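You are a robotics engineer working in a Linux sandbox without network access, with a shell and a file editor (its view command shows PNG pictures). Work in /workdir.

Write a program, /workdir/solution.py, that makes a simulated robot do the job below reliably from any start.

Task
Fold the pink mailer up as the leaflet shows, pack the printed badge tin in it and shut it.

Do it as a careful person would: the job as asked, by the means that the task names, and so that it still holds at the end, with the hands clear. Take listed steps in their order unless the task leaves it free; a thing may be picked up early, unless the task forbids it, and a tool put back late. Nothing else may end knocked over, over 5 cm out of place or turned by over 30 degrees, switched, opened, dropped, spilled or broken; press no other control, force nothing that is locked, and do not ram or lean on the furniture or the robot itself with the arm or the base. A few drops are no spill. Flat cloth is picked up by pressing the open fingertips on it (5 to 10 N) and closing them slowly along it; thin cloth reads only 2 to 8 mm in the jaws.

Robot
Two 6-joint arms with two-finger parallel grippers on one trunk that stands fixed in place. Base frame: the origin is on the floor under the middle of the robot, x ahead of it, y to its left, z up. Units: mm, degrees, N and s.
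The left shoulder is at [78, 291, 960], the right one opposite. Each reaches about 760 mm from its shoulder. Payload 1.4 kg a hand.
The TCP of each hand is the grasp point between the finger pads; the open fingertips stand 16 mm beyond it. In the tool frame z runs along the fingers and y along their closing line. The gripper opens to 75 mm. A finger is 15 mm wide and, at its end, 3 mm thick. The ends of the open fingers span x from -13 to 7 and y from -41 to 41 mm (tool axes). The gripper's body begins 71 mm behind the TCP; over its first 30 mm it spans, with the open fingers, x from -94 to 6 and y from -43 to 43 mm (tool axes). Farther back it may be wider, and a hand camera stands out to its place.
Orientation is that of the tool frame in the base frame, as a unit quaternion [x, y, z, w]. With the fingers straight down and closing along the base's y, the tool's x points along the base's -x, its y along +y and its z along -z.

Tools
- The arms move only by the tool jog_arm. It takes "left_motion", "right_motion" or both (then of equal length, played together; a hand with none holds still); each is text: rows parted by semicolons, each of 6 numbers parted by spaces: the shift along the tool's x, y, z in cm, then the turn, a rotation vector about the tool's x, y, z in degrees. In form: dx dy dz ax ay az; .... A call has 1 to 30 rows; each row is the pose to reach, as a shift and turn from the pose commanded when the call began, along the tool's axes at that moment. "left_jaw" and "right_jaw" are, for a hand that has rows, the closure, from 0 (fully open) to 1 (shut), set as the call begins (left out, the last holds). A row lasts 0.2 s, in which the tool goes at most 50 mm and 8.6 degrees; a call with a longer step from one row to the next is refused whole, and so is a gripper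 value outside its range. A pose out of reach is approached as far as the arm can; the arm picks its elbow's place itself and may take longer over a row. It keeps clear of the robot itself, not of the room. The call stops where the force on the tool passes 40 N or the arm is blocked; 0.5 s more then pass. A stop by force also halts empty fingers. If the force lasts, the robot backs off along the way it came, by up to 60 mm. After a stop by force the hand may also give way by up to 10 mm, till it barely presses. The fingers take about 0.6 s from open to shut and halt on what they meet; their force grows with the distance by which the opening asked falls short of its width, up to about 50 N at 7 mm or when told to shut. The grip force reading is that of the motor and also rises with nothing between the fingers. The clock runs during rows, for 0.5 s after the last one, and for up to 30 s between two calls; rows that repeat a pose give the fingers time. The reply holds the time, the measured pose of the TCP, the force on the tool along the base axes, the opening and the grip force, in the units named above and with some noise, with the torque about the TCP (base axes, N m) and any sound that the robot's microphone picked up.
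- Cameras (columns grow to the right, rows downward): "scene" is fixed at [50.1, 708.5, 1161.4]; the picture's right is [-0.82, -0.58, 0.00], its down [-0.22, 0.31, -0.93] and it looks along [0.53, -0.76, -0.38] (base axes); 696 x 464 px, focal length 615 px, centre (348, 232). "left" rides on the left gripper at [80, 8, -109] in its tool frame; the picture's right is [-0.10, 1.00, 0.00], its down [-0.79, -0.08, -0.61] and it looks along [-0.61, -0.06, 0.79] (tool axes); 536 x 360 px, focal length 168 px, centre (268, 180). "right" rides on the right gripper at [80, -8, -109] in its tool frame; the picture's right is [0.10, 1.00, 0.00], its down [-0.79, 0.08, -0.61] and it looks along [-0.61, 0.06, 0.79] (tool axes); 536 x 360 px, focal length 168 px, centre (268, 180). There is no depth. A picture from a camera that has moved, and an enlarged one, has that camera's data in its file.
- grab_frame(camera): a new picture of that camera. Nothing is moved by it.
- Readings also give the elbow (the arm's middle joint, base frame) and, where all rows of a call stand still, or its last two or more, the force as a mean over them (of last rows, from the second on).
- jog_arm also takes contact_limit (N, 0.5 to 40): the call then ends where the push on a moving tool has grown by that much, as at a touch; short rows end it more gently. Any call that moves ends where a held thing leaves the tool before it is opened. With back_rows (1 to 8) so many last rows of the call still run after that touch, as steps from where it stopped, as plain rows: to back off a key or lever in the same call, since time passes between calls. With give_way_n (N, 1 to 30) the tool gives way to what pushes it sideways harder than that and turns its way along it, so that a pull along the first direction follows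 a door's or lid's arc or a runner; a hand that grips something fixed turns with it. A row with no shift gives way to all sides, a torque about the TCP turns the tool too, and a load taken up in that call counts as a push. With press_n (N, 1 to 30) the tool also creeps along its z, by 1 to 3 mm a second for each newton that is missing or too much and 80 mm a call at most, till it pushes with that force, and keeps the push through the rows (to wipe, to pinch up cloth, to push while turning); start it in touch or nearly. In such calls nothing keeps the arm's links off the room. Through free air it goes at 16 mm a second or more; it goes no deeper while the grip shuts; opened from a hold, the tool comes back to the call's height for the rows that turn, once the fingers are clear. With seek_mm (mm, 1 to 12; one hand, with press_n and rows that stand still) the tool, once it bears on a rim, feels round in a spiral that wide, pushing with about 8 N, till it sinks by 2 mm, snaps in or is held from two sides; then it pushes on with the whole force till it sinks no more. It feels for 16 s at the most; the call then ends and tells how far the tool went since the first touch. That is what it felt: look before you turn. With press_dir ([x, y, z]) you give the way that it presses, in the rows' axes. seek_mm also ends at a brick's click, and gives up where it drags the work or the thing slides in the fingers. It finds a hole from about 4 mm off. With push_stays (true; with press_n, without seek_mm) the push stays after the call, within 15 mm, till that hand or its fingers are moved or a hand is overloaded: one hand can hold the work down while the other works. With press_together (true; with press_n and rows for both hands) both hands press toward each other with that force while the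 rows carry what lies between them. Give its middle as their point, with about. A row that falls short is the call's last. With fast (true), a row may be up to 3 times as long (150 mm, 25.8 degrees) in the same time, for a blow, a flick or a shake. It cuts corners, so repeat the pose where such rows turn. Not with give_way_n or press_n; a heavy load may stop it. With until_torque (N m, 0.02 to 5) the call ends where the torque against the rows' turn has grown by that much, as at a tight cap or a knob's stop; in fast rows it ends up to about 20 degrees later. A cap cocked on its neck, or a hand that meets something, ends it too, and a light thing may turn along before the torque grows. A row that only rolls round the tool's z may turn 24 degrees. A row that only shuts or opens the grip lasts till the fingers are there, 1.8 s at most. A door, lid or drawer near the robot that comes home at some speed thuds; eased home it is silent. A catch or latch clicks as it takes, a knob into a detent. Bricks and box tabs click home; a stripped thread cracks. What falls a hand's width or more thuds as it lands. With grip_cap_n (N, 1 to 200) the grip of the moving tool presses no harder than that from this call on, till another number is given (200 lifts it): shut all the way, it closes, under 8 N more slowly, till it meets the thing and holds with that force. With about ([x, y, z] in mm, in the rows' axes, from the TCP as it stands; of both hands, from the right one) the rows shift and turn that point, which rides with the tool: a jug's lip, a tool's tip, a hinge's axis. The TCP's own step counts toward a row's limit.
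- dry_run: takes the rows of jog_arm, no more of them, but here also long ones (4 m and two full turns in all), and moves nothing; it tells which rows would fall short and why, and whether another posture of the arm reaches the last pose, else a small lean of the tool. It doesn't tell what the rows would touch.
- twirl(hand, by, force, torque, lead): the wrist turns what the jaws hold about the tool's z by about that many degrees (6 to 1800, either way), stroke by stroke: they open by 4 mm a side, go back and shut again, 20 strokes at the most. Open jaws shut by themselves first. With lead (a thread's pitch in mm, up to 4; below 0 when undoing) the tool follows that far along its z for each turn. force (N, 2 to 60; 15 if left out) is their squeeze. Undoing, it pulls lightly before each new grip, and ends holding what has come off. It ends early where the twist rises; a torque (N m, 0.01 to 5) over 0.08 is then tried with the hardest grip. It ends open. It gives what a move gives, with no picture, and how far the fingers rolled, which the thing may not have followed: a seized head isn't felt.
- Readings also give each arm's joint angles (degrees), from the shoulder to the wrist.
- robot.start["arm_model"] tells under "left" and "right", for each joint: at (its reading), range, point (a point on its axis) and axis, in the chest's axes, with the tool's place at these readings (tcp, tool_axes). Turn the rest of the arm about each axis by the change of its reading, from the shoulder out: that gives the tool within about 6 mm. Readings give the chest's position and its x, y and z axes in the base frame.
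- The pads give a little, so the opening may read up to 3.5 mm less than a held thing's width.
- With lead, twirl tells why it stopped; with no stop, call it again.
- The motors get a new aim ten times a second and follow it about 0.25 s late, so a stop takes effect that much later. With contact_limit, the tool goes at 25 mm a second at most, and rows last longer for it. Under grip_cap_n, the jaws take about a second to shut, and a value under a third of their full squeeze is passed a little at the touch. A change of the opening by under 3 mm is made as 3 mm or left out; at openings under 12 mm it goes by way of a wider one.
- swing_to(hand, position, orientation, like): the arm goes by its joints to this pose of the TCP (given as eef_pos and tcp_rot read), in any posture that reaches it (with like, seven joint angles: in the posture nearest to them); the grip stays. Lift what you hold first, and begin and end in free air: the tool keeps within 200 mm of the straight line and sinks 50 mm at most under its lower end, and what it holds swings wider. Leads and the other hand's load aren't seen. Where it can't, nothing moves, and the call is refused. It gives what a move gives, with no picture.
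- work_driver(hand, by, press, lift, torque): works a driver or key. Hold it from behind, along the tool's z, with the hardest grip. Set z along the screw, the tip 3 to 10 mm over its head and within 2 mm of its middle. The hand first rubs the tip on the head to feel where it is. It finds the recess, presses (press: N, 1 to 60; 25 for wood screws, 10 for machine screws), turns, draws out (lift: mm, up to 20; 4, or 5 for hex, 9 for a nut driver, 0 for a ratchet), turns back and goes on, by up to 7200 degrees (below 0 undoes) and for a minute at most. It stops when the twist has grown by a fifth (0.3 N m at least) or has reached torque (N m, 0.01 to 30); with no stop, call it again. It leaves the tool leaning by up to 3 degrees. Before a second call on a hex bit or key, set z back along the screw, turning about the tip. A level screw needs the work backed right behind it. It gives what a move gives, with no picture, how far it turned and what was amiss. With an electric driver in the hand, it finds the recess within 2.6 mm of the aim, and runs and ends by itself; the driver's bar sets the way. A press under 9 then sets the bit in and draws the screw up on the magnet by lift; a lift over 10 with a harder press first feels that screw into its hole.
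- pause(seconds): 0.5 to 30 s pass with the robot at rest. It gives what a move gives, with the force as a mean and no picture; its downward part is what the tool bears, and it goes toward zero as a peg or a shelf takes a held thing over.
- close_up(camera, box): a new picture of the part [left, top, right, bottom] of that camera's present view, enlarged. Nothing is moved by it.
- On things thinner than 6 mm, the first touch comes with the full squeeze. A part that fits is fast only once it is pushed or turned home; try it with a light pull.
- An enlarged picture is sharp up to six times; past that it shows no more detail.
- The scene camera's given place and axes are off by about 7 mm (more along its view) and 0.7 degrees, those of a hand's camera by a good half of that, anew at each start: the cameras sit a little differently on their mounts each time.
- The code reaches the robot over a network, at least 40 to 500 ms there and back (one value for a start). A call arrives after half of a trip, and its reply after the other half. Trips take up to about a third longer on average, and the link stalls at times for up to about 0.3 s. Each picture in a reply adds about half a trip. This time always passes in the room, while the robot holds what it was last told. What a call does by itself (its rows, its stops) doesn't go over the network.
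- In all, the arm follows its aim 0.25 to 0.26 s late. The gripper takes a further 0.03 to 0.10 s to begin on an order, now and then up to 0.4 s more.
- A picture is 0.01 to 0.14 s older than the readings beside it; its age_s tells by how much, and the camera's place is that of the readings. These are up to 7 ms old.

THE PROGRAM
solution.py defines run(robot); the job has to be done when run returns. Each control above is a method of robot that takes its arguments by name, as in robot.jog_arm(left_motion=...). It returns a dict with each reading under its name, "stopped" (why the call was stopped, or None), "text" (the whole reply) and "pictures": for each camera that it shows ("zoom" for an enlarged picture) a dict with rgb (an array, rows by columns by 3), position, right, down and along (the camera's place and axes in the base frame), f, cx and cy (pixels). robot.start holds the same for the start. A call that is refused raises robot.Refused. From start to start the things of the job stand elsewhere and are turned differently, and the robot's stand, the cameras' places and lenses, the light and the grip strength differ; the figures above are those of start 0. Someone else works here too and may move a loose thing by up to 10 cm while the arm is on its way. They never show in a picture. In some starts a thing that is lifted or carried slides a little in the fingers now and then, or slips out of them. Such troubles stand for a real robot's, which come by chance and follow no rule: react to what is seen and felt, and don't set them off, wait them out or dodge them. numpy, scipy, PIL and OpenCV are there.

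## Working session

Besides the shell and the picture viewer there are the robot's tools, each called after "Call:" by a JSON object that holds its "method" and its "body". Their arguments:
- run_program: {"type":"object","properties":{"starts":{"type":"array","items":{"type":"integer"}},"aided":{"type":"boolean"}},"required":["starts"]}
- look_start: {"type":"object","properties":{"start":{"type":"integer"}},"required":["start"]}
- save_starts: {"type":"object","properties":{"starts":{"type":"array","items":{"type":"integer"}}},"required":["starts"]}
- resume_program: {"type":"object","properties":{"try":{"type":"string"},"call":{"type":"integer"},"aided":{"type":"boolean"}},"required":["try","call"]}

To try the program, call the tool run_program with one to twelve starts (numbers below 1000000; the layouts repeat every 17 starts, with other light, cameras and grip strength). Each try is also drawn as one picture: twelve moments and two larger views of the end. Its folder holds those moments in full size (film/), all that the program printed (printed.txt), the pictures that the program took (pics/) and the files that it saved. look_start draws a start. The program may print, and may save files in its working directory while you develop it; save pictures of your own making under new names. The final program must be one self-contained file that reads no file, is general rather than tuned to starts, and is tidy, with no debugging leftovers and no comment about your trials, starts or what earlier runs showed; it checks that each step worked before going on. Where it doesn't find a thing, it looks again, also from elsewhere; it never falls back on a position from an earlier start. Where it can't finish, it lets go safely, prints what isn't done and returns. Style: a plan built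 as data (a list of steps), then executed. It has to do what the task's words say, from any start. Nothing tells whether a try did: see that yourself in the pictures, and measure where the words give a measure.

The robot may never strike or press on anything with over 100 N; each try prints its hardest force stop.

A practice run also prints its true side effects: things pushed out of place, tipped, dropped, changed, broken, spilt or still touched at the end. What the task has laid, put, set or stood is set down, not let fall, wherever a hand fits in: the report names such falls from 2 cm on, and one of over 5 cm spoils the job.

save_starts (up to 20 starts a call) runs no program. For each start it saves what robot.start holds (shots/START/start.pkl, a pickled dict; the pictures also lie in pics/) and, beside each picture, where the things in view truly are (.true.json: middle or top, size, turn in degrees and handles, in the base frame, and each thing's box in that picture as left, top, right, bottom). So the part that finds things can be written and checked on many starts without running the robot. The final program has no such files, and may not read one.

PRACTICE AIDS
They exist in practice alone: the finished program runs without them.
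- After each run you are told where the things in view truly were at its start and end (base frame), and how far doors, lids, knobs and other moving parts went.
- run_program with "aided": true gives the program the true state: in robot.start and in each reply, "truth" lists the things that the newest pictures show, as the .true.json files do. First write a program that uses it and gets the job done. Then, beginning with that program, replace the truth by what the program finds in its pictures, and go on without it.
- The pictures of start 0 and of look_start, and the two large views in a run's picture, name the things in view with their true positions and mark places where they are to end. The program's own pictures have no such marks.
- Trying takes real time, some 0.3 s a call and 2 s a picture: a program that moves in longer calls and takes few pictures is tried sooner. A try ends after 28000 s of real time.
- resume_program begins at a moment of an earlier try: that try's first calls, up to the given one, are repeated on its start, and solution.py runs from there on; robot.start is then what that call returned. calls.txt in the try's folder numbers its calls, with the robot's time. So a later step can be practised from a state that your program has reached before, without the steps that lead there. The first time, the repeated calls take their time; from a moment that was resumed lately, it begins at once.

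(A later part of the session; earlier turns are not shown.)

Call:
{"method": "run_program", "body": {"starts": [14], "aided": true}}

```text
start 14: the program ran to its end; ended at 4 s after 10 calls; force stops 0; side effects: none; picture: runs/002_start14/film.png
truly, at the start (base frame, mm): pink mailer middle [470.0, 161.0, 741.0], turned -76.0 degrees; printed badge tin middle [520.0, -170.0, 752.0], turned 20.0 degrees; pink mailer inside top [474.0, 162.0, 743.0], turned -76.0 degrees; pink mailer front wall middle [390.0, 141.0, 741.0], turned to 0.0 degrees (shut 90.0, open 0.0); pink mailer left front ear middle [363.0, 252.0, 741.0], turned to -0.0 degrees (shut 90.0, open 0.0); pink mailer left outer wall middle [441.0, 277.0, 741.0], turned to -0.0 degrees (shut 90.0, open 0.0); pink mailer left wall top middle [434.0, 306.0, 741.0], turned to 0.0 degrees (shut 90.0, open 0.0); pink mailer left inner wall middle [427.0, 334.0, 741.0], turned to 0.0 degrees (shut 90.0, open 0.0); pink mailer right front ear middle [418.0, 30.0, 741.0], turned to -0.0 degrees (shut 90.0, open 0.0); pink mailer left back ear middle [522.0, 292.0, 741.0], turned to 0.0 degrees (shut 90.0, open 0.0); pink mailer back wall middle [551.0, 181.0, 741.0], turned to -0.0 degrees (shut 90.0, open 0.0); pink mailer right outer wall middle [499.0, 44.0, 741.0], turned to -0.0 degrees (shut 90.0, open 0.0); pink mailer right wall top middle [506.0, 15.0, 741.0], turned to 0.0 degrees (shut 90.0, open 0.0); pink mailer right back ear middle [577.0, 69.0, 741.0], turned to 0.0 degrees (shut 90.0, open 0.0); pink mailer right inner wall middle [513.0, -13.0, 741.0], turned to 0.0 degrees (shut 90.0, open 0.0); pink mailer left lid wing middle [606.0, 299.0, 741.0], turned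 to 0.0 degrees (shut 90.0, open 0.0)
truly, at the end (base frame, mm): pink mailer middle [470.0, 161.0, 741.0], turned -76.0 degrees; printed badge tin middle [520.0, -170.0, 752.0], turned 20.0 degrees; pink mailer inside top [474.0, 162.0, 743.0], turned -76.0 degrees; pink mailer front wall middle [390.0, 141.0, 741.0], turned to 0.0 degrees (shut 90.0, open 0.0); pink mailer left front ear middle [363.0, 252.0, 741.0], turned to -0.0 degrees (shut 90.0, open 0.0); pink mailer left outer wall middle [441.0, 277.0, 741.0], turned to -0.0 degrees (shut 90.0, open 0.0); pink mailer left wall top middle [434.0, 306.0, 741.0], turned to 0.0 degrees (shut 90.0, open 0.0); pink mailer left inner wall middle [427.0, 334.0, 741.0], turned to 0.0 degrees (shut 90.0, open 0.0); pink mailer right front ear middle [418.0, 30.0, 741.0], turned to -0.0 degrees (shut 90.0, open 0.0); pink mailer left back ear middle [522.0, 292.0, 741.0], turned to 0.0 degrees (shut 90.0, open 0.0); pink mailer back wall middle [551.0, 181.0, 741.0], turned to -0.0 degrees (shut 90.0, open 0.0); pink mailer right outer wall middle [499.0, 44.0, 741.0], turned to -0.0 degrees (shut 90.0, open 0.0); pink mailer right wall top middle [506.0, 15.0, 741.0], turned to 0.0 degrees (shut 90.0, open 0.0); pink mailer right back ear middle [577.0, 69.0, 741.0], turned to 0.0 degrees (shut 90.0, open 0.0); pink mailer right inner wall middle [513.0, -13.0, 741.0], turned to 0.0 degrees (shut 90.0, open 0.0); pink mailer left lid wing middle [606.0, 299.0, 741.0], turned to 0.0 degrees (shut 90.0, open 0.0)
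truly, parts that move: pink mailer front wall turns from 90 (shut) to 0 (open) degrees: 0 at the start, 0 to 0 on the way, 0 at the end; pink mailer left front ear turns from 90 (shut) to 0 (open) degrees: -0 at the start, -0 to -0 on the way, -0 at the end; pink mailer left outer wall turns from 90 (shut) to 0 (open) degrees: -0 at the start, -0 to -0 on the way, -0 at the end; pink mailer left wall top turns from 90 (shut) to 0 (open) degrees: 0 at the start, 0 to 0 on the way, 0 at the end; pink mailer left inner wall turns from 90 (shut) to 0 (open) degrees: 0 at the start, 0 to 0 on the way, 0 at the end; pink mailer right front ear turns from 90 (shut) to 0 (open) degrees: -0 at the start, -0 to -0 on the way, -0 at the end; pink mailer left back ear turns from 90 (shut) to 0 (open) degrees: 0 at the start, 0 to 0 on the way, 0 at the end; pink mailer back wall turns from 90 (shut) to 0 (open) degrees: -0 at the start, -0 to -0 on the way, -0 at the end

"pivot": [
367.0,
228.0,
741.0
],
"now": -0.0,
"shut_open": [
90.0,
0.0
]
},
{
"name": "pink mailer left outer wall",
"centre": [
441.0,
277.0,
741.0
],
"moves": "turns",
"axis": [
0.97,
0.24,
0.0
],
"pivot": [
447.0,
251.0,
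741.0
],
"now": -0.0,
"shut_open": [
90.0,
0.0
]
},
{
"name": "pink mailer left wall top",
"centre": [
434.0,
306.0,
741.0
],
"moves": "turns",
"axis": [
0.97,
0.24,
0.0
],
"pivot": [
435.0,
303.0,
741.0
],
"now": 0.0,
"shut_open": [
90.0,
0.0
]
},
{
"name": "pink mailer left inner wall",
"centre": [
427.0,
334.0,
741.0
],
"handles": [
[
422.0,
352.0,
741.0
]
],
"moves": "turns",
"axis": [
0.97,
0.24,
0.0
],
"pivot": [
433.0,
309.0,
741.0
],
"now": 0.0,
"shut_open": [
90.0,
0.0
]
},
{
"name": "pink mailer right front ear",
"centre": [
418.0,
30.0,
741.0
],
"handles": [
[
427.0,
11.0,
741.0
]
],
"moves": "turns",
"axis": [
-0.97,
-0.24,
0.0
],
"pivot": [
410.0,
53.0,
741.0
],
"now": -0.0,
"shut_open": [
90.0,
0.0
]
},
{
"name": "pink mailer left back ear",
"centre": [
522.0,
292.0,
741.0
],
"handles": [
[
513.0,
310.0,
741.0
]
],
"moves": "turns",
"axis": [
0.97,
0.24,
0.0
],
"pivot": [
530.0,
268.0,
741.0
],
"now": 0.0,
"shut_open": [
90.0,
0.0
]
},
{
"name": "pink mailer back wall",
"centre": [
551.0,
181.0,
741.0
],
"moves": "turns",
"axis": [
0.24,
-0.97,
0.0
],
"pivot": [
525.0,
174.0,
741.0
],
"now": -0.0,
"shut_open": [
90.0,
0.0
]
},
{
"name": "pink mailer right outer wall",
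"centre": [
499.0,
44.0,
741.0
],
"moves": "turns",
"axis": [
-0.97,
-0.24,
0.0
],
"pivot": [
492.0,
70.0,
741.0
],
"now": -0.0,
"shut_open": [
90.0,
0.0
]
},
{
"name": "pink mailer right wall top",
"centre": [
506.0,
15.0,
741.0
],
"moves": "turns",
"axis": [
-0.97,
-0.24,
0.0
],
"pivot": [
505.0,
19.0,
741.0
],
"now": 0.0,
"shut_open": [
90.0,
0.0
]
},
{
"name": "pink mailer right back ear",
"centre": [
577.0,
69.0,
741.0
],
"handles": [
[
578.0,
49.0,
741.0
]
],
"moves": "turns",
"axis": [
-0.97,
-0.24,
0.0
],
"pivot": [
573.0,
93.0,
741.0
],
"now": 0.0,
"shut_open": [
90.0,
0.0
]
},
{
"name": "pink mailer right inner wall",
"centre": [
513.0,
-13.0,
741.0
],
"handles": [
[
518.0,
-31.0,
741.0
]
],
"moves": "turns",
"axis": [
-0.97,
-0.24,
0.0
],
"pivot": [
507.0,
12.0,
741.0
],
"now": 0.0,
"shut_open": [
90.0,
0.0
]
},
{
"name": "pink mailer left lid wing",
"centre": [
606.0,
299.0,
741.0
],
"handles": [
[
614.0,
318.0,
741.0
]
],
"moves": "turns",
"axis": [
0.97,
0.24,
0.0
],
"pivot": [
608.0,
279.0,
741.0
],
"now": 0.0,
"shut_open": [
90.0,
0.0
]
}
]
```

```bash
cd /workdir; ls -R runs; head -12 runs/002_start14/printed.txt; cat runs/002_start14/calls.txt
```

```text
runs:
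002_start14

runs/002_start14:
blank.png
calls.txt
film
film.png
grip.png
leaf.png
leaf1.png
leaf2.png
leaf3.png
leaf4.png
leaf5.png
leaf6.png
leaf7.png
pics
printed.txt
solution.py

runs/002_start14/film:
00_0s.png
01_0s.png
02_0s.png
03_0s.png
04_0s.png
05_0s.png
06_4s.png
07_4s.png
08_4s.png
09_4s.png
10_4s.png
11_4s.png

runs/002_start14/pics:
000_left.json
000_left.png
000_right.json
000_right.png
000_scene.json
000_scene.png
001_zoom.json
001_zoom.png
002_zoom.json
002_zoom.png
003_zoom.json
003_zoom.png
004_zoom.json
004_zoom.png
005_zoom.json
005_zoom.png
006_zoom.json
006_zoom.png
007_zoom.json
007_zoom.png
008_zoom.json
008_zoom.png
009_zoom.json
009_zoom.png
010_zoom.json
010_zoom.png
leaf (464, 696, 3) {'position': array([  87.9,  743.1, 1128.5]), 'right': array([-0.84  , -0.5426,  0.    ]), 'down': array([-0.1959,  0.3033, -0.9325]), 'along': array([ 0.506 , -0.7833, -0.3611]), 'f': 1152.3, 'cx': 702.1, 'cy': 326.8, 'age_s': 0.071}
leaf1 (464, 696, 3) {'position': array([  87.9,  743.1, 1128.5]), 'right': array([-0.84  , -0.5426,  0.    ]), 'down': array([-0.1959,  0.3033, -0.9325]), 'along': array([ 0.506 , -0.7833, -0.3611]), 'f': 3312.8, 'cx': 1902.4, 'cy': 765.6, 'age_s': 0.082}
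leaf2 (464, 696, 3) {'position': array([  87.9,  743.1, 1128.5]), 'right': array([-0.84  , -0.5426,  0.    ]), 'down': array([-0.1959,  0.3033, -0.9325]), 'along': array([ 0.506 , -0.7833, -0.3611]), 'f': 3312.8, 'cx': 1380.4, 'cy': 823.6, 'age_s': 0.069}
leaf3 (464, 696, 3) {'position': array([  87.9,  743.1, 1128.5]), 'right': array([-0.84  , -0.5426,  0.    ]), 'down': array([-0.1959,  0.3033, -0.9325]), 'along': array([ 0.506 , -0.7833, -0.3611]), 'f': 3312.8, 'cx': 974.4, 'cy': 852.6, 'age_s': 0.089}
leaf4 (464, 696, 3) {'position': array([  87.9,  743.1, 1128.5]), 'right': array([-0.84  , -0.5426,  0.    ]), 'down': array([-0.1959,  0.3033, -0.9325]), 'along': array([ 0.506 , -0.7833, -0.3611]), 'f': 3312.8, 'cx': 1815.4, 'cy': 446.6, 'age_s': 0.077}
leaf5 (464, 696, 3) {'position': array([  87.9,  743.1, 1128.5]), 'right': array([-0.84  , -0.5426,  0.    ]), 'down': array([-0.1959,  0.3033, -0.9325]), 'along': array([ 0.506 , -0.7833, -0.3611]), 'f': 3312.8, 'cx': 1293.4, 'cy': 562.6, 'age_s': 0.074}
leaf6 (464, 696, 3) {'position': array([  87.9,  743.1, 1128.5]), 'right': array([-0.84  , -0.5426,  0.    ]), 'down': array([-0.1959,  0.3033, -0.9325]), 'along': array([ 0.506 , -0.7833, -0.3611]), 'f': 3312.8, 'cx': 916.4, 'cy': 649.6, 'age_s': 0.061}
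leaf7 (464, 696, 3) {'position': array([  87.9,  743.1, 1128.5]), 'right': array([-0.84  , -0.5426,  0.    ]), 'down': array([-0.1959,  0.3033, -0.9325]), 'along': array([ 0.506 , -0.7833, -0.3611]), 'f': 1529.0, 'cx': 771.0, 'cy': 217.3, 'age_s': 0.082}
grip (464, 696, 3) {'position': array([  87.9,  743.1, 1128.5]), 'right': array([-0.84  , -0.5426,  0.    ]), 'down': array([-0.1959,  0.3033, -0.9325]), 'along': array([ 0.506 , -0.7833, -0.3611]), 'f': 1204.7, 'cx': 175.1, 'cy': 489.3, 'age_s': 0.092}
blank (464, 696, 3) {'position': array([  87.9,  743.1, 1128.5]), 'right': array([-0.84  , -0.5426,  0.    ]), 'down': array([-0.1959,  0.3033, -0.9325]), 'along': array([ 0.506 , -0.7833, -0.3611]), 'f': 1282.4, 'cx': 467.0, 'cy': 12.0, 'age_s': 0.09}
2.25 times; it has an f, cx and cy of its own
[
1 0.1 s close_up
2 0.5 s close_up
3 0.9 s close_up
4 1.4 s close_up
5 1.8 s close_up
6 2.2 s close_up
7 2.6 s close_up
8 3.0 s close_up
9 3.5 s close_up
10 3.9 s close_up
```

View /workdir/runs/002_start14/leaf.png

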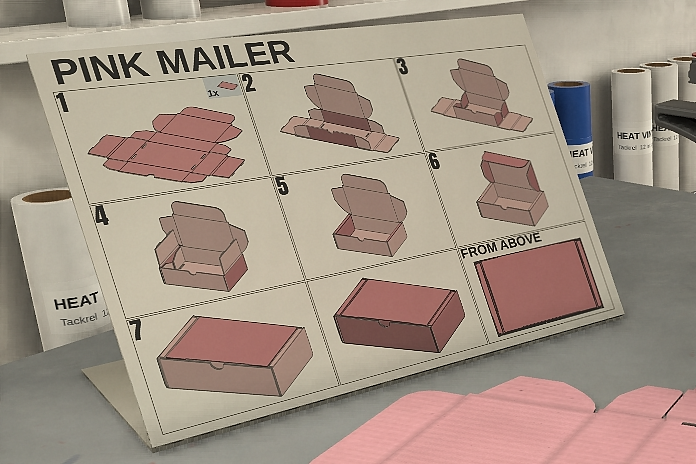

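```bash
cd /workdir; cat > mont.py <<'E'
import sys
from PIL import Image
def mont(files,out,cols=2,scale=1.0):
    ims=[Image.open(f).convert('RGB') for f in files]
    ims=[i.resize((int(i.width*scale),int(i.height*scale)),Image.LANCZOS) for i in ims]
    w=max(i.width for i in ims);h=max(i.height for i in ims)
    rows=(len(ims)+cols-1)//cols
    M=Image.new('RGB',(w*cols,h*rows))
    from PIL import ImageDraw
    for j,i in enumerate(ims):
        M.paste(i,((j%cols)*w,(j//cols)*h))
        ImageDraw.Draw(M).text(((j%cols)*w+3,(j//cols)*h+2),files[j].split('/')[-1],fill=(255,255,0))
    M.save(out)
if __name__=='__main__':
    mont(sys.argv[4:],sys.argv[1],int(sys.argv[2]),float(sys.argv[3]))
E
R=runs/002_start14; python3 mont.py tmp/a.png 2 1 $R/leaf2.png $R/leaf3.png $R/leaf4.png $R/leaf6.png $R/grip.png $R/blank.png
```

```text
(no output)
```

View /workdir/tmp/a.png

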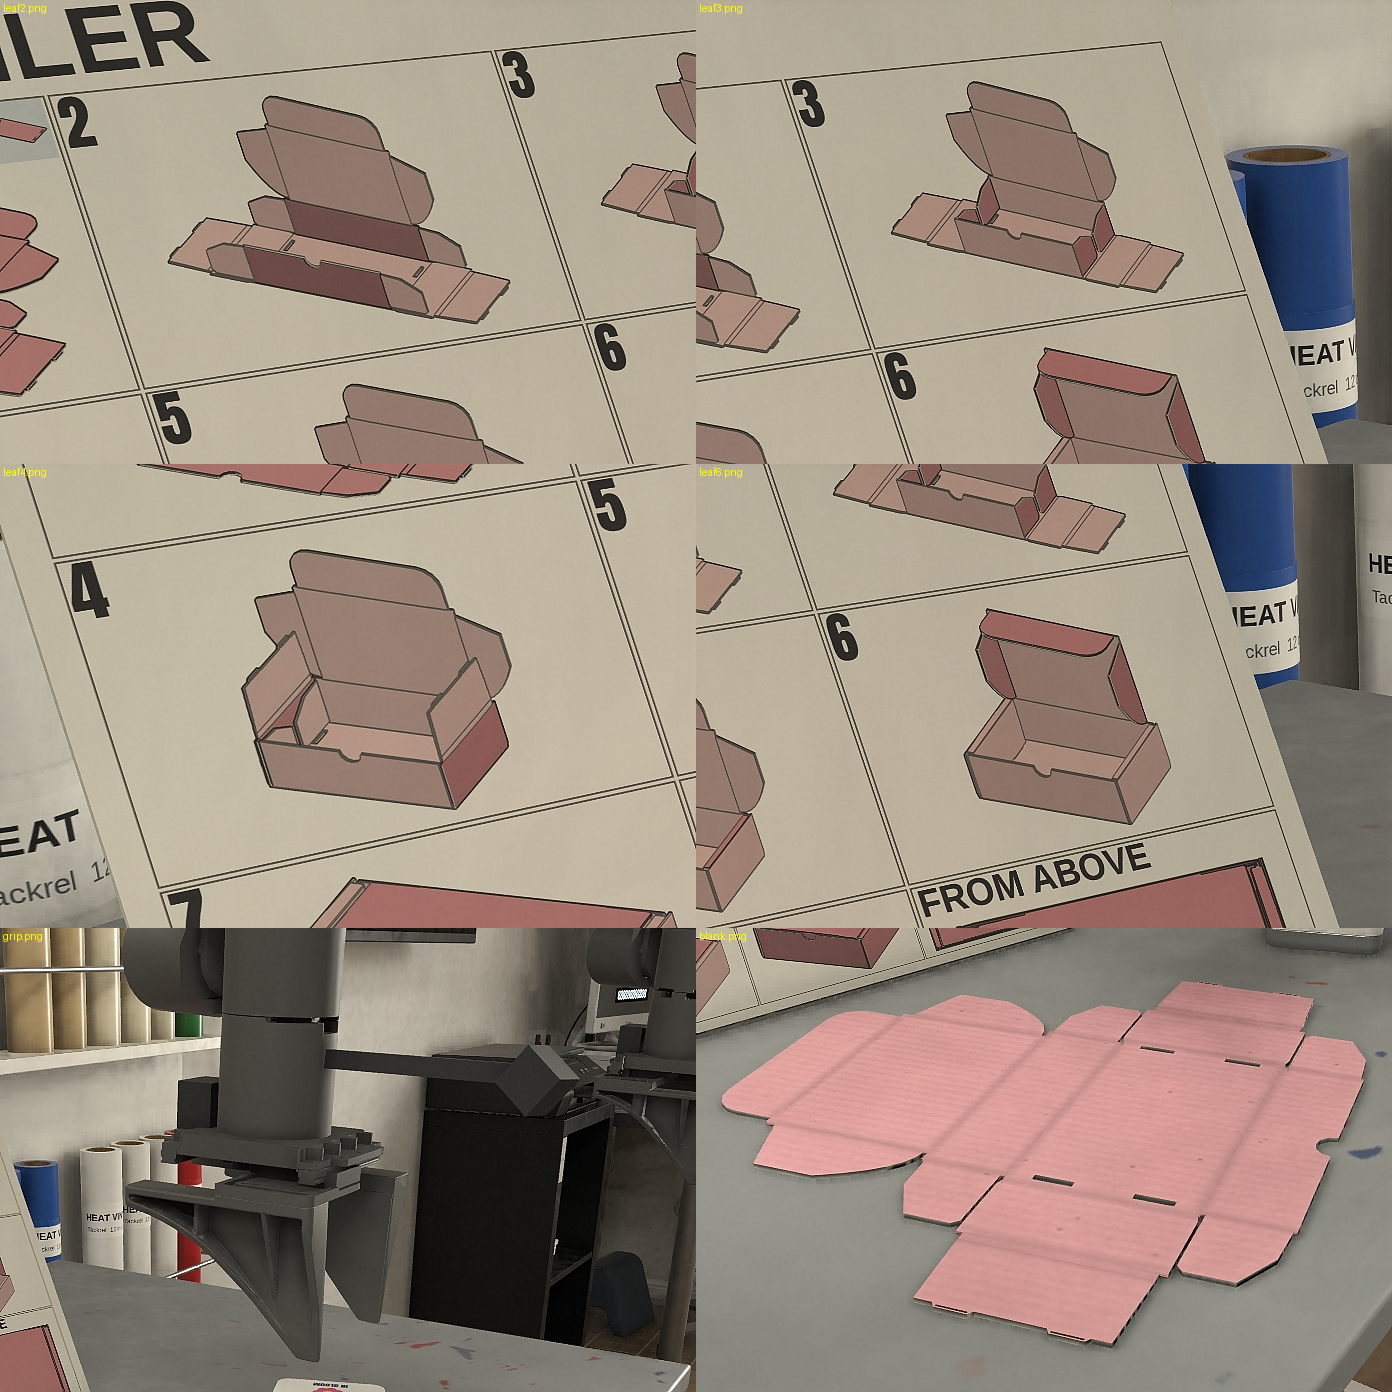

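```bash
cd /workdir; python3 -c "
import numpy, scipy, cv2, PIL; print(numpy.__version__, scipy.__version__, cv2.__version__, PIL.__version__)
import importlib
for m in ['matplotlib','numba','mujoco','sklearn','skimage','torch']:
    try: importlib.import_module(m); print(m,'ok')
    except Exception as e: print(m,'no')
"; which gcc g++ cc; python3 - <<'E'
import json,numpy as np,collections
acc=collections.defaultdict(list)
for i in range(17):
    T={}
    for c in ['scene','left','right']:
        for t in json.load(open(f'/workdir/shots/{i}/pics/000_{c}.true.json'))['things']: T[t['name']]=t
    m=T['pink mailer']; c=np.array(m['centre'][:2])
    v=np.zeros(2)
    for n in T:
        if 'left' in n and n.replace('left','right') in T:
            for k in ['centre','pivot']:
                v+=np.array(T[n.replace('left','right')][k][:2])-T[n][k][:2]
    a=np.arctan2(v[1],v[0]); R=np.array([[np.cos(a),np.sin(a)],[-np.sin(a),np.cos(a)]])
    for n,t in T.items():
        if 'pivot' in t:
            acc[n,'c'].append(R@(t['centre'][:2]-c)); acc[n,'p'].append(R@(t['pivot'][:2]-c))
            if 'handles' in t: acc[n,'h'].append(R@(t['handles'][0][:2]-c))
        elif n not in('pink mailer','printed badge tin','pink mailer inside','shirt tote'): print(t)
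for k in sorted(acc): print(k,len(acc[k]),np.mean(acc[k],0).round(1))
E
cat > solution.py <<'E'
import numpy as np, json, pickle, time
from PIL import Image
from scipy.spatial.transform import Rotation as Rot
def run(robot):
    P={}
    def cu(name,cam,box):
        r=robot.close_up(camera=cam,box=box)
        P[name]=r['pictures']['zoom']
        return r
    s=robot.start
    r=robot.jog_arm(left_motion='0 0 -1 0 0 0;0 0 -2 0 0 0')
    print(r['text']); print(list(r.keys()), list(r['pictures'].keys()))
    for i,x in enumerate([200,295,390]):
        for j,y in enumerate([222,290,358]):
            cu(f'b{i}{j}','scene',[x-5,y,x+111,y+77])
    cu('all','scene',[190,222,500,428])
    cu('fl','left',[180,90,360,290])
    r=robot.jog_arm(left_motion='0 0 0 0 0 0',left_jaw=1)
    cu('fl2','left',[180,90,360,290])
    r=robot.dry_run(left_motion='0 0 10 0 0 0;-50 0 20 0 0 0')
    print(r['text']); print(list(r.keys()))
    r=robot.pause(seconds=0.5)
    print(r['text']); print(list(r.keys()))
    pickle.dump(P,open('P.pkl','wb'))
E
```

```text
2.3.5 1.16.1 4.12.0 12.3.0
matplotlib no
numba no
mujoco ok
sklearn no
skimage no
torch no
{'name': 'small yellow t-shirt', 'centre': [347.0, 858.0, 775.0], 'corners': [[397.0, 739.0, 754.0], [446.0, 812.0, 746.0], [276.0, 954.0, 751.0], [246.0, 907.0, 748.0]], 'top_z': 853.0, 'own_corners': [[269.0, 851.0, 745.0], [341.0, 861.0, 745.0], [398.0, 757.0, 745.0], [293.0, 933.0, 745.0]], 'lies_open': 0.21, 'neck': [432.0, 834.0, 749.0]}
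{'name': 'small yellow t-shirt', 'centre': [447.0, 858.0, 775.0], 'corners': [[497.0, 739.0, 754.0], [546.0, 812.0, 746.0], [376.0, 954.0, 751.0], [346.0, 907.0, 748.0]], 'top_z': 853.0, 'own_corners': [[369.0, 851.0, 745.0], [441.0, 861.0, 745.0], [498.0, 757.0, 745.0], [393.0, 933.0, 745.0]], 'lies_open': 0.21, 'neck': [532.0, 834.0, 749.0]}
('pink mailer back wall', 'c') 16 [-0.1 83.2]
('pink mailer back wall', 'p') 16 [ 0.1 56.5]
('pink mailer front wall', 'c') 16 [ -0.  -82.8]
('pink mailer front wall', 'p') 16 [ -0.1 -56.6]
('pink mailer left back ear', 'c') 16 [-114.8   81.6]
('pink mailer left back ear', 'h') 16 [-134.6   77.7]
('pink mailer left back ear', 'p') 16 [-89.9  83.7]
('pink mailer left front ear', 'c') 15 [-114.7  -81.8]
('pink mailer left front ear', 'h') 15 [-134.4  -77.9]
('pink mailer left front ear', 'p') 15 [-90.  -83.9]
('pink mailer left inner wall', 'c') 15 [-179.3   -0. ]
('pink mailer left inner wall', 'h') 15 [-197.5   -0.2]
('pink mailer left inner wall', 'p') 15 [-153.4   -0. ]
('pink mailer left lid wing', 'c') 12 [-101.4  165.7]
('pink mailer left lid wing', 'h') 12 [-118.2  178.1]
('pink mailer left lid wing', 'p') 12 [-82.1 162.7]
('pink mailer left outer wall', 'c') 16 [-1.202e+02 -1.000e-01]
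('pink mailer left outer wall', 'p') 16 [-93.4  -0.1]
('pink mailer left wall top', 'c') 15 [-1.501e+02 -1.000e-01]
('pink mailer left wall top', 'p') 15 [-1.464e+02 -1.000e-01]
('pink mailer lid', 'c') 12 [ -0.2 164.5]
('pink mailer lid', 'p') 12 [ -0.3 109.4]
('pink mailer right back ear', 'c') 15 [114.5  81.7]
('pink mailer right back ear', 'h') 15 [134.2  77.8]
('pink mailer right back ear', 'p') 15 [90.  83.7]
('pink mailer right front ear', 'c') 14 [114.5 -81.7]
('pink mailer right front ear', 'h') 14 [134.2 -77.7]
('pink mailer right front ear', 'p') 14 [ 89.9 -83.7]
('pink mailer right inner wall', 'c') 12 [179.1  -0. ]
('pink mailer right inner wall', 'h') 12 [ 1.974e+02 -1.000e-01]
('pink mailer right inner wall', 'p') 12 [1.531e+02 1.000e-01]
('pink mailer right lid wing', 'c') 6 [101.1 165.6]
('pink mailer right lid wing', 'h') 6 [117.8 177.8]
('pink mailer right lid wing', 'p') 6 [ 81.7 162.9]
('pink mailer right outer wall', 'c') 17 [ 1.199e+02 -1.000e-01]
('pink mailer right outer wall', 'p') 17 [93.1 -0. ]
('pink mailer right wall top', 'c') 16 [ 1.499e+02 -1.000e-01]
('pink mailer right wall top', 'p') 16 [ 1.462e+02 -1.000e-01]
('pink mailer tuck flap', 'c') 3 [ -0.5 242.2]
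('pink mailer tuck flap', 'h') 3 [ -0.3 257. ]
('pink mailer tuck flap', 'p') 3 [-1.000e-01  2.191e+02]which: no gcc in (/usr/local/sbin:/usr/local/bin:/usr/sbin:/usr/bin:/sbin:/bin)
which: no g++ in (/usr/local/sbin:/usr/local/bin:/usr/sbin:/usr/bin:/sbin:/bin)
which: no cc in (/usr/local/sbin:/usr/local/bin:/usr/sbin:/usr/bin:/sbin:/bin)
```

Call:
{"method": "run_program", "body": {"starts": [9], "aided": true}}

```text
start 9: the program ran to its end; ended at 12 s after 16 calls; force stops 0; side effects: none; picture: runs/003_start9/film.png
truly, at the start (base frame, mm): pink mailer middle [460.0, 217.0, 741.0], turned -99.0 degrees; printed badge tin middle [510.0, -37.0, 752.0], turned -32.0 degrees; pink mailer inside top [463.0, 216.0, 743.0], turned -99.0 degrees; pink mailer front wall middle [378.0, 230.0, 741.0], turned to 0.0 degrees (shut 90.0, open 0.0); pink mailer left front ear middle [397.0, 343.0, 741.0], turned to -0.0 degrees (shut 90.0, open 0.0); pink mailer right front ear middle [360.0, 117.0, 741.0], turned to -0.0 degrees (shut 90.0, open 0.0); pink mailer left outer wall middle [479.0, 336.0, 741.0], turned to -0.0 degrees (shut 90.0, open 0.0); pink mailer right outer wall middle [440.0, 99.0, 741.0], turned to -0.0 degrees (shut 90.0, open 0.0); pink mailer left wall top middle [484.0, 365.0, 741.0], turned to 0.0 degrees (shut 90.0, open 0.0); pink mailer right wall top middle [435.0, 69.0, 741.0], turned to 0.0 degrees (shut 90.0, open 0.0); pink mailer left inner wall middle [488.0, 394.0, 741.0], turned to 0.0 degrees (shut 90.0, open 0.0); pink mailer back wall middle [542.0, 204.0, 741.0], turned to -0.0 degrees (shut 90.0, open 0.0); pink mailer right inner wall middle [431.0, 40.0, 741.0], turned to 0.0 degrees (shut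 90.0, open 0.0); pink mailer left back ear middle [559.0, 317.0, 741.0], turned to 0.0 degrees (shut 90.0, open 0.0); pink mailer right back ear middle [522.0, 91.0, 741.0], turned to 0.0 degrees (shut 90.0, open 0.0); pink mailer lid middle [622.0, 191.0, 741.0], turned to -0.0 degrees (shut 90.0, open 0.0)
truly, at the end (base frame, mm): pink mailer middle [460.0, 217.0, 741.0], turned -99.0 degrees; printed badge tin middle [510.0, -37.0, 752.0], turned -32.0 degrees; pink mailer inside top [463.0, 216.0, 743.0], turned -99.0 degrees; pink mailer front wall middle [378.0, 230.0, 741.0], turned to 0.0 degrees (shut 90.0, open 0.0); pink mailer left front ear middle [397.0, 343.0, 741.0], turned to -0.0 degrees (shut 90.0, open 0.0); pink mailer right front ear middle [360.0, 117.0, 741.0], turned to -0.0 degrees (shut 90.0, open 0.0); pink mailer left outer wall middle [479.0, 336.0, 741.0], turned to -0.0 degrees (shut 90.0, open 0.0); pink mailer right outer wall middle [440.0, 99.0, 741.0], turned to -0.0 degrees (shut 90.0, open 0.0); pink mailer left wall top middle [484.0, 365.0, 741.0], turned to 0.0 degrees (shut 90.0, open 0.0); pink mailer right wall top middle [435.0, 69.0, 741.0], turned to 0.0 degrees (shut 90.0, open 0.0); pink mailer left inner wall middle [488.0, 394.0, 741.0], turned to 0.0 degrees (shut 90.0, open 0.0); pink mailer back wall middle [542.0, 204.0, 741.0], turned to -0.0 degrees (shut 90.0, open 0.0); pink mailer right inner wall middle [431.0, 40.0, 741.0], turned to 0.0 degrees (shut 90.0, open 0.0); pink mailer left back ear middle [559.0, 317.0, 741.0], turned to 0.0 degrees (shut 90.0, open 0.0); pink mailer right back ear middle [522.0, 91.0, 741.0], turned to 0.0 degrees (shut 90.0, open 0.0); pink mailer lid middle [622.0,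 191.0, 741.0], turned to -0.0 degrees (shut 90.0, open 0.0)
truly, parts that move: pink mailer front wall turns from 90 (shut) to 0 (open) degrees: 0 at the start, 0 to 0 on the way, 0 at the end; pink mailer left front ear turns from 90 (shut) to 0 (open) degrees: -0 at the start, -0 to -0 on the way, -0 at the end; pink mailer right front ear turns from 90 (shut) to 0 (open) degrees: -0 at the start, -0 to -0 on the way, -0 at the end; pink mailer left outer wall turns from 90 (shut) to 0 (open) degrees: -0 at the start, -0 to -0 on the way, -0 at the end; pink mailer right outer wall turns from 90 (shut) to 0 (open) degrees: -0 at the start, -0 to -0 on the way, -0 at the end; pink mailer left wall top turns from 90 (shut) to 0 (open) degrees: 0 at the start, 0 to 0 on the way, 0 at the end; pink mailer right wall top turns from 90 (shut) to 0 (open) degrees: 0 at the start, 0 to 0 on the way, 0 at the end; pink mailer left inner wall turns from 90 (shut) to 0 (open) degrees: 0 at the start, 0 to 0 on the way, 0 at the end
arm can: row 2 (row 2: joint 4 at its end (1 is at the shoulder); short by 11.0 mm and 0.0 degrees)
right_eef_pos: [300.8, -391.9, 949.9]
right_tcp_rot: [0.001, 1.0, -0.003, -0.007]
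right_wrist_force: [0.0, 0.1, 0.5]
right_wrist_torque: [0.01, 0.01, -0.02]
right_finger_gap: 75.0
right_finger_force: 0.2
right_joint angles: [-17.5, 6.9, 0.0, 104.2, 69.5, 90.6, -17.5]
right_elbow: [110.0, -316.0, 1222.1]
left joints allow a turn about the tool's z of: [120.0, -100.0]
chest position: [0.1, -0.1, 960.2]
chest axes: [[1.0, 0.0, 0.0], [0.0, 1.0, 0.0], [0.0, 0.0, 1.0]]
['stopped', 'text', 't', 'left_eef_pos', 'left_tcp_rot', 'left_wrist_force', 'left_wrist_torque', 'left_finger_gap', 'left_finger_force', 'left_joint angles', 'left_elbow', 'left hand out of reach, approached as far as the arm can', 'right_eef_pos', 'right_tcp_rot', 'right_wrist_force', 'right_wrist_torque', 'right_finger_gap', 'right_finger_force', 'right_joint angles', 'right_elbow', "left joints allow a turn about the tool's z of", 'chest position', 'chest axes', 'truth', 'pictures'] []
left hand would fall short: row 2 (row 2: joint 4 at its end (1 is at the shoulder); short by 289.0 mm and 0.0 degrees; no clear posture reaches the last pose from here)
['stopped', 'text', 'left hand would fall short', 'truth', 'pictures']
t: 11.8
left_eef_pos: [299.1, 258.8, 1033.8]
left_tcp_rot: [0.002, 1.0, 0.003, 0.004]
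left_wrist_force: [-0.7, 0.0, -1.4]
left_mean force: [-0.96, -0.04, -0.64]
left_wrist_torque: [0.02, 0.0, 0.01]
left_finger_gap: 0.0
left_finger_force: 34.8
left_joint angles: [8.5, 3.8, 0.0, 88.3, 87.5, 90.4, 8.3]
left_elbow: [97.1, 294.0, 1222.9]
right_eef_pos: [300.8, -391.9, 949.9]
right_tcp_rot: [0.001, 1.0, -0.003, -0.007]
right_wrist_force: [0.1, 0.0, 0.6]
right_mean force: [0.04, 0.1, 0.04]
right_wrist_torque: [0.01, 0.04, -0.04]
right_finger_gap: 75.0
right_finger_force: 0.0
right_joint angles: [-17.5, 6.9, 0.0, 104.2, 69.5, 90.6, -17.5]
right_elbow: [110.0, -316.0, 1222.1]
chest position: [0.1, -0.1, 960.2]
chest axes: [[1.0, 0.0, 0.0], [0.0, 1.0, 0.0], [0.0, 0.0, 1.0]]
['stopped', 'text', 't', 'left_eef_pos', 'left_tcp_rot', 'left_wrist_force', 'left_mean force', 'left_wrist_torque', 'left_finger_gap', 'left_finger_force', 'left_joint angles', 'left_elbow', 'right_eef_pos', 'right_tcp_rot', 'right_wrist_force', 'right_mean force', 'right_wrist_torque', 'right_finger_gap', 'right_finger_force', 'right_joint angles', 'right_elbow', 'chest position', 'chest axes', 'truth', 'pictures']
```

```bash
cd /workdir; head -12 runs/003_start9/printed.txt; cat runs/003_start9/calls.txt | tail -6; python3 -c "import mujoco; print(mujoco.__version__)"; cat > util.py <<'E'
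import numpy as np, cv2, pickle, json
from PIL import Image
def proj(p,X):
    d=np.asarray(X,float)-np.asarray(p['position'])
    z=d@np.asarray(p['along'])
    return np.stack([p['cx']+p['f']*(d@np.asarray(p['right']))/z,p['cy']+p['f']*(d@np.asarray(p['down']))/z],-1)
def rect(p,c,yaw,x0,x1,y0,y1,s,z):
    xs=np.arange(x0,x1,1/s);ys=np.arange(y1,y0,-1/s)
    gx,gy=np.meshgrid(xs,ys);a=np.radians(yaw)
    X=np.stack([c[0]+gx*np.cos(a)-gy*np.sin(a),c[1]+gx*np.sin(a)+gy*np.cos(a),0*gx+z],-1)
    uv=(proj(p,X)-0.5).astype(np.float32)
    im=cv2.remap(p['rgb'],uv[...,0],uv[...,1],cv2.INTER_LINEAR)
    h,w=p['rgb'].shape[:2]
    ok=(uv[...,0]>1)&(uv[...,0]<w-2)&(uv[...,1]>1)&(uv[...,1]<h-2)
    return im,ok
E
python3 - <<'E'
from util import *
P=pickle.load(open('runs/003_start9/P.pkl','rb'))
out=None
for k in ['all']+[k for k in P if k[0]=='b']:
    im,ok=rect(P[k],[460,217],-99.2,-230,230,-140,300,3,742.6)
    if out is None: out=im
    out[ok]=im[ok]
Image.fromarray(out).save('tmp/rect.png')
E
```

```text
t: 1.1
left_eef_pos: [298.8, 258.5, 1033.7]
left_tcp_rot: [0.003, 1.0, 0.003, 0.003]
left_wrist_force: [-0.7, 0.6, -1.2]
left_wrist_torque: [0.0, -0.01, -0.01]
left_finger_gap: 75.0
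left_finger_force: 0.1
left_joint angles: [8.6, 3.7, 0.0, 88.4, 87.5, 90.4, 8.3]
left_elbow: [97.1, 294.0, 1222.9]
left hand out of reach, approached as far as the arm can: row 2 (row 2: joint 4 at its end (1 is at the shoulder); short by 11.0 mm and 0.0 degrees)
right_eef_pos: [300.8, -391.9, 949.9]
right_tcp_rot: [0.001, 1.0, -0.003, -0.007]
11 7.1 s close_up
12 7.7 s close_up
13 9.4 s jog_arm
14 9.8 s close_up
15 10.4 s dry_run
16 11.8 s pause
3.10.0
```

View /workdir/tmp/rect.png

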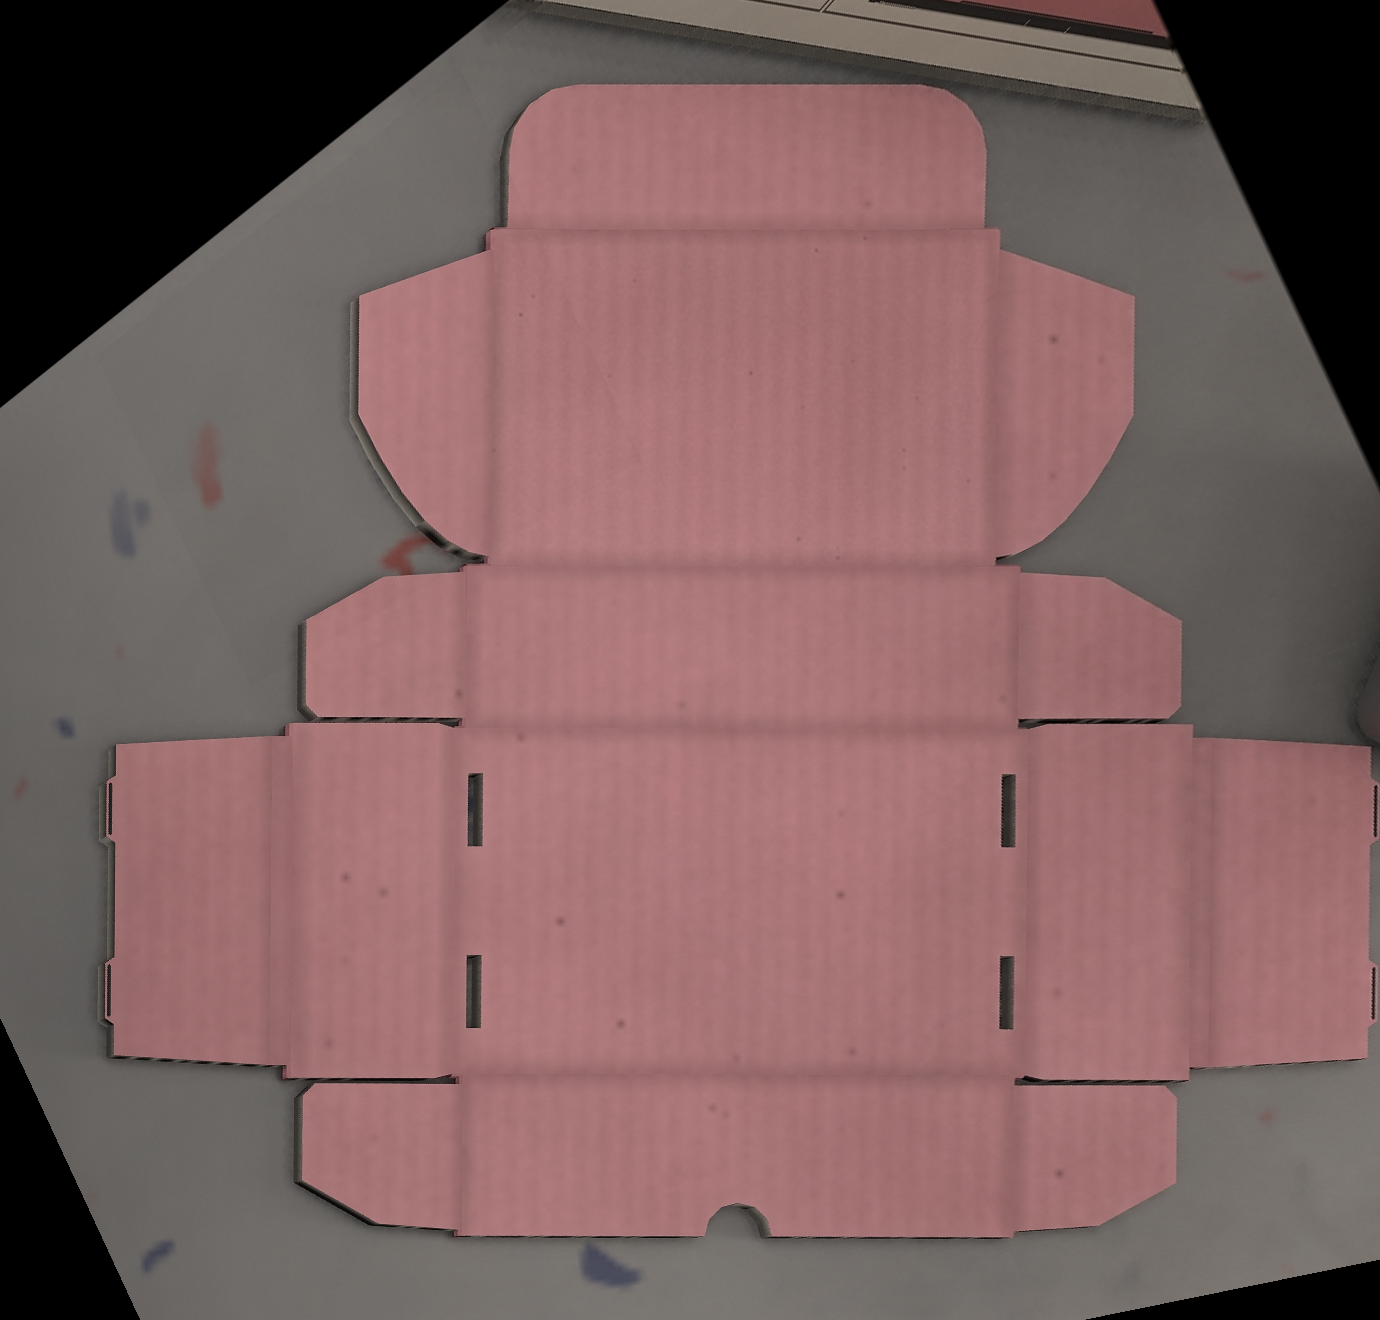

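```bash
cd /workdir; mkdir -p src; cat > src/kin.py <<'E'
import math

import cv2
import numpy as np
from scipy.spatial.transform import Rotation, Slerp

SIDE = {"left": 1.0, "right": -1.0}
TABLE = 740.0


def unit(v):
    v = np.asarray(v, float)
    return v / np.linalg.norm(v)


def turn(axis, degrees):
    return Rotation.from_rotvec(unit(axis) * math.radians(degrees)).as_matrix()


def pose(rot=np.eye(3), at=(0, 0, 0)):
    out = np.eye(4)
    out[:3, :3], out[:3, 3] = rot, at
    return out


def apply(frame, points):
    return np.asarray(points, float) @ frame[:3, :3].T + frame[:3, 3]


inv = np.linalg.inv
X, Y, Z = np.eye(3)
E
python3 - <<'E'
import pickle,numpy as np
from scipy.spatial.transform import Rotation as Rot
for i in [0,1,5,9]:
  d=pickle.load(open(f'/workdir/shots/{i}/start.pkl','rb'))
  for h in ['left','right']:
    m=d['arm_model'][h]
    q0=np.array([0,0,0,90,90,90,0.])
    P=np.array(m['point']+[m['tcp']]);A=np.array(m['axis']+m['tool_axes'])
    for j in range(7):
        if j==2: continue
        R=Rot.from_rotvec(A[j]/np.linalg.norm(A[j])*np.radians(q0[j]-m['at'][j])).as_matrix()
        P[j+1:]=(P[j+1:]-P[j])@R.T+P[j];A[j+1:]=A[j+1:]@R.T
    print(h,P.round(1).tolist(),A[5:].round(3).tolist())
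E
```

```text
left [[60.0, 300.0, -40.9], [80.0, 300.0, 0.0], [80.0, 300.0, 0.0], [80.0, 300.0, 264.0], [325.0, 300.0, 324.0], [364.5, 300.0, 250.0], [325.0, 300.0, 214.7], [281.0, 300.0, 83.6]] [[1.0, 0.0, -0.0], [0.0, -0.0, 1.0], [-1.0, -0.0, 0.0], [-0.0, 1.0, 0.0], [-0.0, 0.0, -1.0]]
right [[60.0, -300.0, -40.9], [80.0, -300.0, 0.0], [80.0, -300.0, 0.0], [80.0, -299.9, 264.0], [325.0, -300.0, 324.0], [364.5, -300.0, 249.9], [325.0, -300.0, 214.7], [281.0, -300.0, 83.6]] [[-1.0, 0.0, 0.0], [-0.0, 0.0, -1.0], [-1.0, 0.0, 0.0], [0.0, 1.0, 0.0], [-0.0, 0.0, -1.0]]
left [[60.0, 300.0, -40.9], [80.0, 300.0, 0.0], [80.0, 300.0, 0.0], [80.0, 300.0, 264.0], [325.0, 300.0, 323.9], [364.5, 300.0, 250.0], [325.0, 300.0, 214.7], [281.0, 300.1, 83.7]] [[1.0, 0.0, -0.0], [0.0, -0.0, 1.0], [-1.0, 0.0, 0.0], [0.0, 1.0, 0.0], [-0.0, 0.0, -1.0]]
right [[60.0, -300.0, -40.9], [80.0, -300.0, 0.0], [80.0, -300.0, 0.0], [80.0, -300.0, 264.0], [325.0, -300.0, 323.9], [364.5, -300.0, 249.9], [325.1, -300.0, 214.6], [281.0, -300.0, 83.6]] [[-1.0, 0.0, 0.0], [-0.0, -0.0, -1.0], [-1.0, -0.0, 0.0], [0.0, 1.0, -0.0], [-0.0, -0.0, -1.0]]
left [[60.0, 300.0, -40.9], [80.0, 299.9, 0.0], [80.0, 299.9, 0.0], [80.0, 299.9, 264.0], [325.0, 299.9, 324.0], [364.5, 300.0, 250.0], [325.0, 299.9, 214.7], [281.0, 300.0, 83.7]] [[1.0, -0.0, -0.0], [0.0, 0.0, 1.0], [-1.0, 0.0, 0.0], [0.0, 1.0, -0.0], [-0.0, -0.0, -1.0]]
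right [[60.0, -300.0, -40.9], [80.0, -300.0, -0.0], [80.0, -300.0, -0.0], [80.0, -300.0, 264.0], [325.0, -299.9, 324.0], [364.5, -300.0, 250.0], [325.0, -300.0, 214.7], [281.0, -300.0, 83.7]] [[-1.0, -0.0, 0.0], [-0.0, 0.0, -1.0], [-1.0, -0.0, 0.0], [-0.0, 1.0, 0.0], [-0.0, 0.0, -1.0]]
left [[60.0, 300.0, -40.9], [80.0, 300.0, -0.0], [80.0, 300.0, -0.0], [80.0, 299.9, 264.0], [324.9, 300.0, 324.0], [364.5, 300.0, 250.0], [324.9, 300.1, 214.7], [281.0, 300.0, 83.7]] [[1.0, 0.0, 0.0], [-0.0, 0.0, 1.0], [-1.0, -0.0, -0.0], [-0.0, 1.0, -0.0], [0.0, -0.0, -1.0]]
right [[60.0, -300.0, -40.9], [80.0, -300.0, 0.0], [80.0, -300.0, 0.0], [80.0, -300.0, 264.0], [325.0, -300.0, 324.0], [364.5, -300.0, 250.0], [325.0, -300.0, 214.7], [281.0, -300.0, 83.7]] [[-1.0, -0.0, 0.0], [-0.0, -0.0, -1.0], [-1.0, -0.0, 0.0], [-0.0, 1.0, -0.0], [-0.0, -0.0, -1.0]]
```

```bash
cd /workdir; cat >> src/kin.py <<'E'

HAND_DOWN = np.diag([-1.0, 1.0, -1.0])
JOINT_RANGE = np.array([[-148, 173], [-88, 118], [2, 175], [-88, 88], [2, 178], [-118, 118]], float)
UPPER_ARM, FOREARM, FOREARM_RISE = 264.0, math.hypot(245, 60), math.atan2(60, 245)
WRIST_LINK, WRIST_IN_TOOL = 74.0, np.array([-44.0, 0.0, -166.3])


def arm_points(hand, q):
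    """Shoulder, elbow, the two wrist points and the tool pose at six joint angles."""
    s = SIDE[hand]
    rot = turn(Z, -s * q[0])
    shoulder = np.array([60, 300 * s, 960]) + 20 * rot[:, 0]
    rot = rot @ turn(Y, q[1])
    elbow = shoulder + UPPER_ARM * rot[:, 2]
    rot = rot @ turn(Y, q[2] - 90)
    wrist = elbow + rot @ [245, 0, 60]
    rot = rot @ turn(Y, q[3] - 90)
    hub = wrist - WRIST_LINK * rot[:, 2]
    rot = rot @ turn(X, s * (q[4] - 90)) @ turn(Z, s * q[5]) @ HAND_DOWN
    return shoulder, elbow, wrist, hub, pose(rot, hub - rot @ WRIST_IN_TOOL)


def joints(hand, tool):
    """Joint angles that give a tool pose, and their least distance from a limit in degrees."""
    s = SIDE[hand]
    hub = apply(tool, WRIST_IN_TOOL) - [60, 300 * s, 960]
    azimuth = math.degrees(math.atan2(hub[1], hub[0]))
    m = turn(Z, -azimuth) @ tool[:3, :3] @ HAND_DOWN
    pitch, lean, roll = math.atan2(m[0, 2], m[2, 2]), -math.asin(np.clip(m[1, 2], -1, 1)), math.atan2(m[1, 0], m[1, 1])
    out = math.hypot(hub[0], hub[1]) - 20 + WRIST_LINK * math.sin(pitch)
    up = hub[2] + WRIST_LINK * math.cos(pitch)
    lacking = math.hypot(out, up) - (UPPER_ARM + FOREARM - 2)
    bend = math.acos(np.clip((out ** 2 + up ** 2 - UPPER_ARM ** 2 - FOREARM ** 2) / (2 * UPPER_ARM * FOREARM), -1, 1))
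    lift = math.atan2(out, up) - math.atan2(FOREARM * math.sin(bend), UPPER_ARM + FOREARM * math.cos(bend))
    elbow = bend + FOREARM_RISE
    q = np.degrees([0, lift, elbow, pitch - lift - elbow + math.pi, s * lean + math.pi / 2, s * roll])
    q[0] = -s * azimuth
    q[3] = (q[3] + 180) % 360 - 180
    return q, min((q - JOINT_RANGE[:, 0]).min(), (JOINT_RANGE[:, 1] - q).min(), -lacking / 2)
E
python3 - <<'E'
import sys; sys.path.insert(0,'/workdir/src')
from kin import *
import pickle
np.set_printoptions(precision=1,suppress=True,linewidth=200)
d=pickle.load(open(f'/workdir/shots/0/start.pkl','rb'))
for h in SIDE:
    T=pose(Rotation.from_quat(d[h+'_tcp_rot']).as_matrix(),d[h+'_eef_pos'])
    print(joints(h,T),d[h+'_joint angles'])
    q=np.array([20,30,100,10,50,40.]); print(joints(h,arm_points(h,q)[-1]))
for r in range(200,640,40):
    print(r,[ (t,round(joints('left',pose(turn(Y,-t)@HAND_DOWN,[60+r,300,756]))[1])) for t in range(-45,91,15)])
E
```

```text
(array([27.7, 10.3, 85.8, 83.7, 89.5, 27.4]), np.float64(4.277236235416353)) [27.6, 10.2, 0.0, 85.8, 83.7, 89.5, 27.5]
(array([ 20.,  30., 100.,  10.,  50.,  40.]), np.float64(48.00000000000001))
(array([-31.2,   5.9, 104.7,  69.1,  90.4, -30.8]), np.float64(18.850606492764598)) [-31.2, 5.9, 0.0, 104.7, 69.1, 90.4, -30.9]
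(array([ 20.,  30., 100.,  10.,  50.,  40.]), np.float64(48.00000000000001))
200 [(-45, 19), (-30, 35), (-15, 48), (0, 33), (15, 18), (30, 4), (45, -10), (60, -155), (75, -142), (90, -138)]
240 [(-45, 11), (-30, 29), (-15, 46), (0, 43), (15, 28), (30, 13), (45, -1), (60, -45), (75, -164), (90, -153)]
280 [(-45, 1), (-30, 21), (-15, 40), (0, 54), (15, 37), (30, 22), (45, 8), (60, -16), (75, -64), (90, -85)]
320 [(-45, -14), (-30, 12), (-15, 34), (0, 55), (15, 48), (30, 32), (45, 18), (60, 1), (75, -43), (90, -70)]
360 [(-45, -26), (-30, -1), (-15, 26), (0, 49), (15, 59), (30, 41), (45, 27), (60, 12), (75, -27), (90, -56)]
400 [(-45, -35), (-30, -16), (-15, 15), (0, 42), (15, 67), (30, 52), (45, 37), (60, 21), (75, -15), (90, -43)]
440 [(-45, -55), (-30, -32), (-15, -5), (0, 24), (15, 56), (30, 63), (45, 47), (60, 28), (75, -4), (90, -32)]
480 [(-45, -75), (-30, -52), (-15, -25), (0, 4), (15, 36), (30, 68), (45, 58), (60, 35), (75, 5), (90, -22)]
520 [(-45, -95), (-30, -72), (-15, -45), (0, -15), (15, 16), (30, 48), (45, 70), (60, 42), (75, 13), (90, -13)]
560 [(-45, -115), (-30, -92), (-15, -65), (0, -35), (15, -4), (30, 28), (45, 57), (60, 49), (75, 21), (90, -4)]
600 [(-45, -135), (-30, -112), (-15, -85), (0, -55), (15, -24), (30, 8), (45, 37), (60, 57), (75, 29), (90, 4)]
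```

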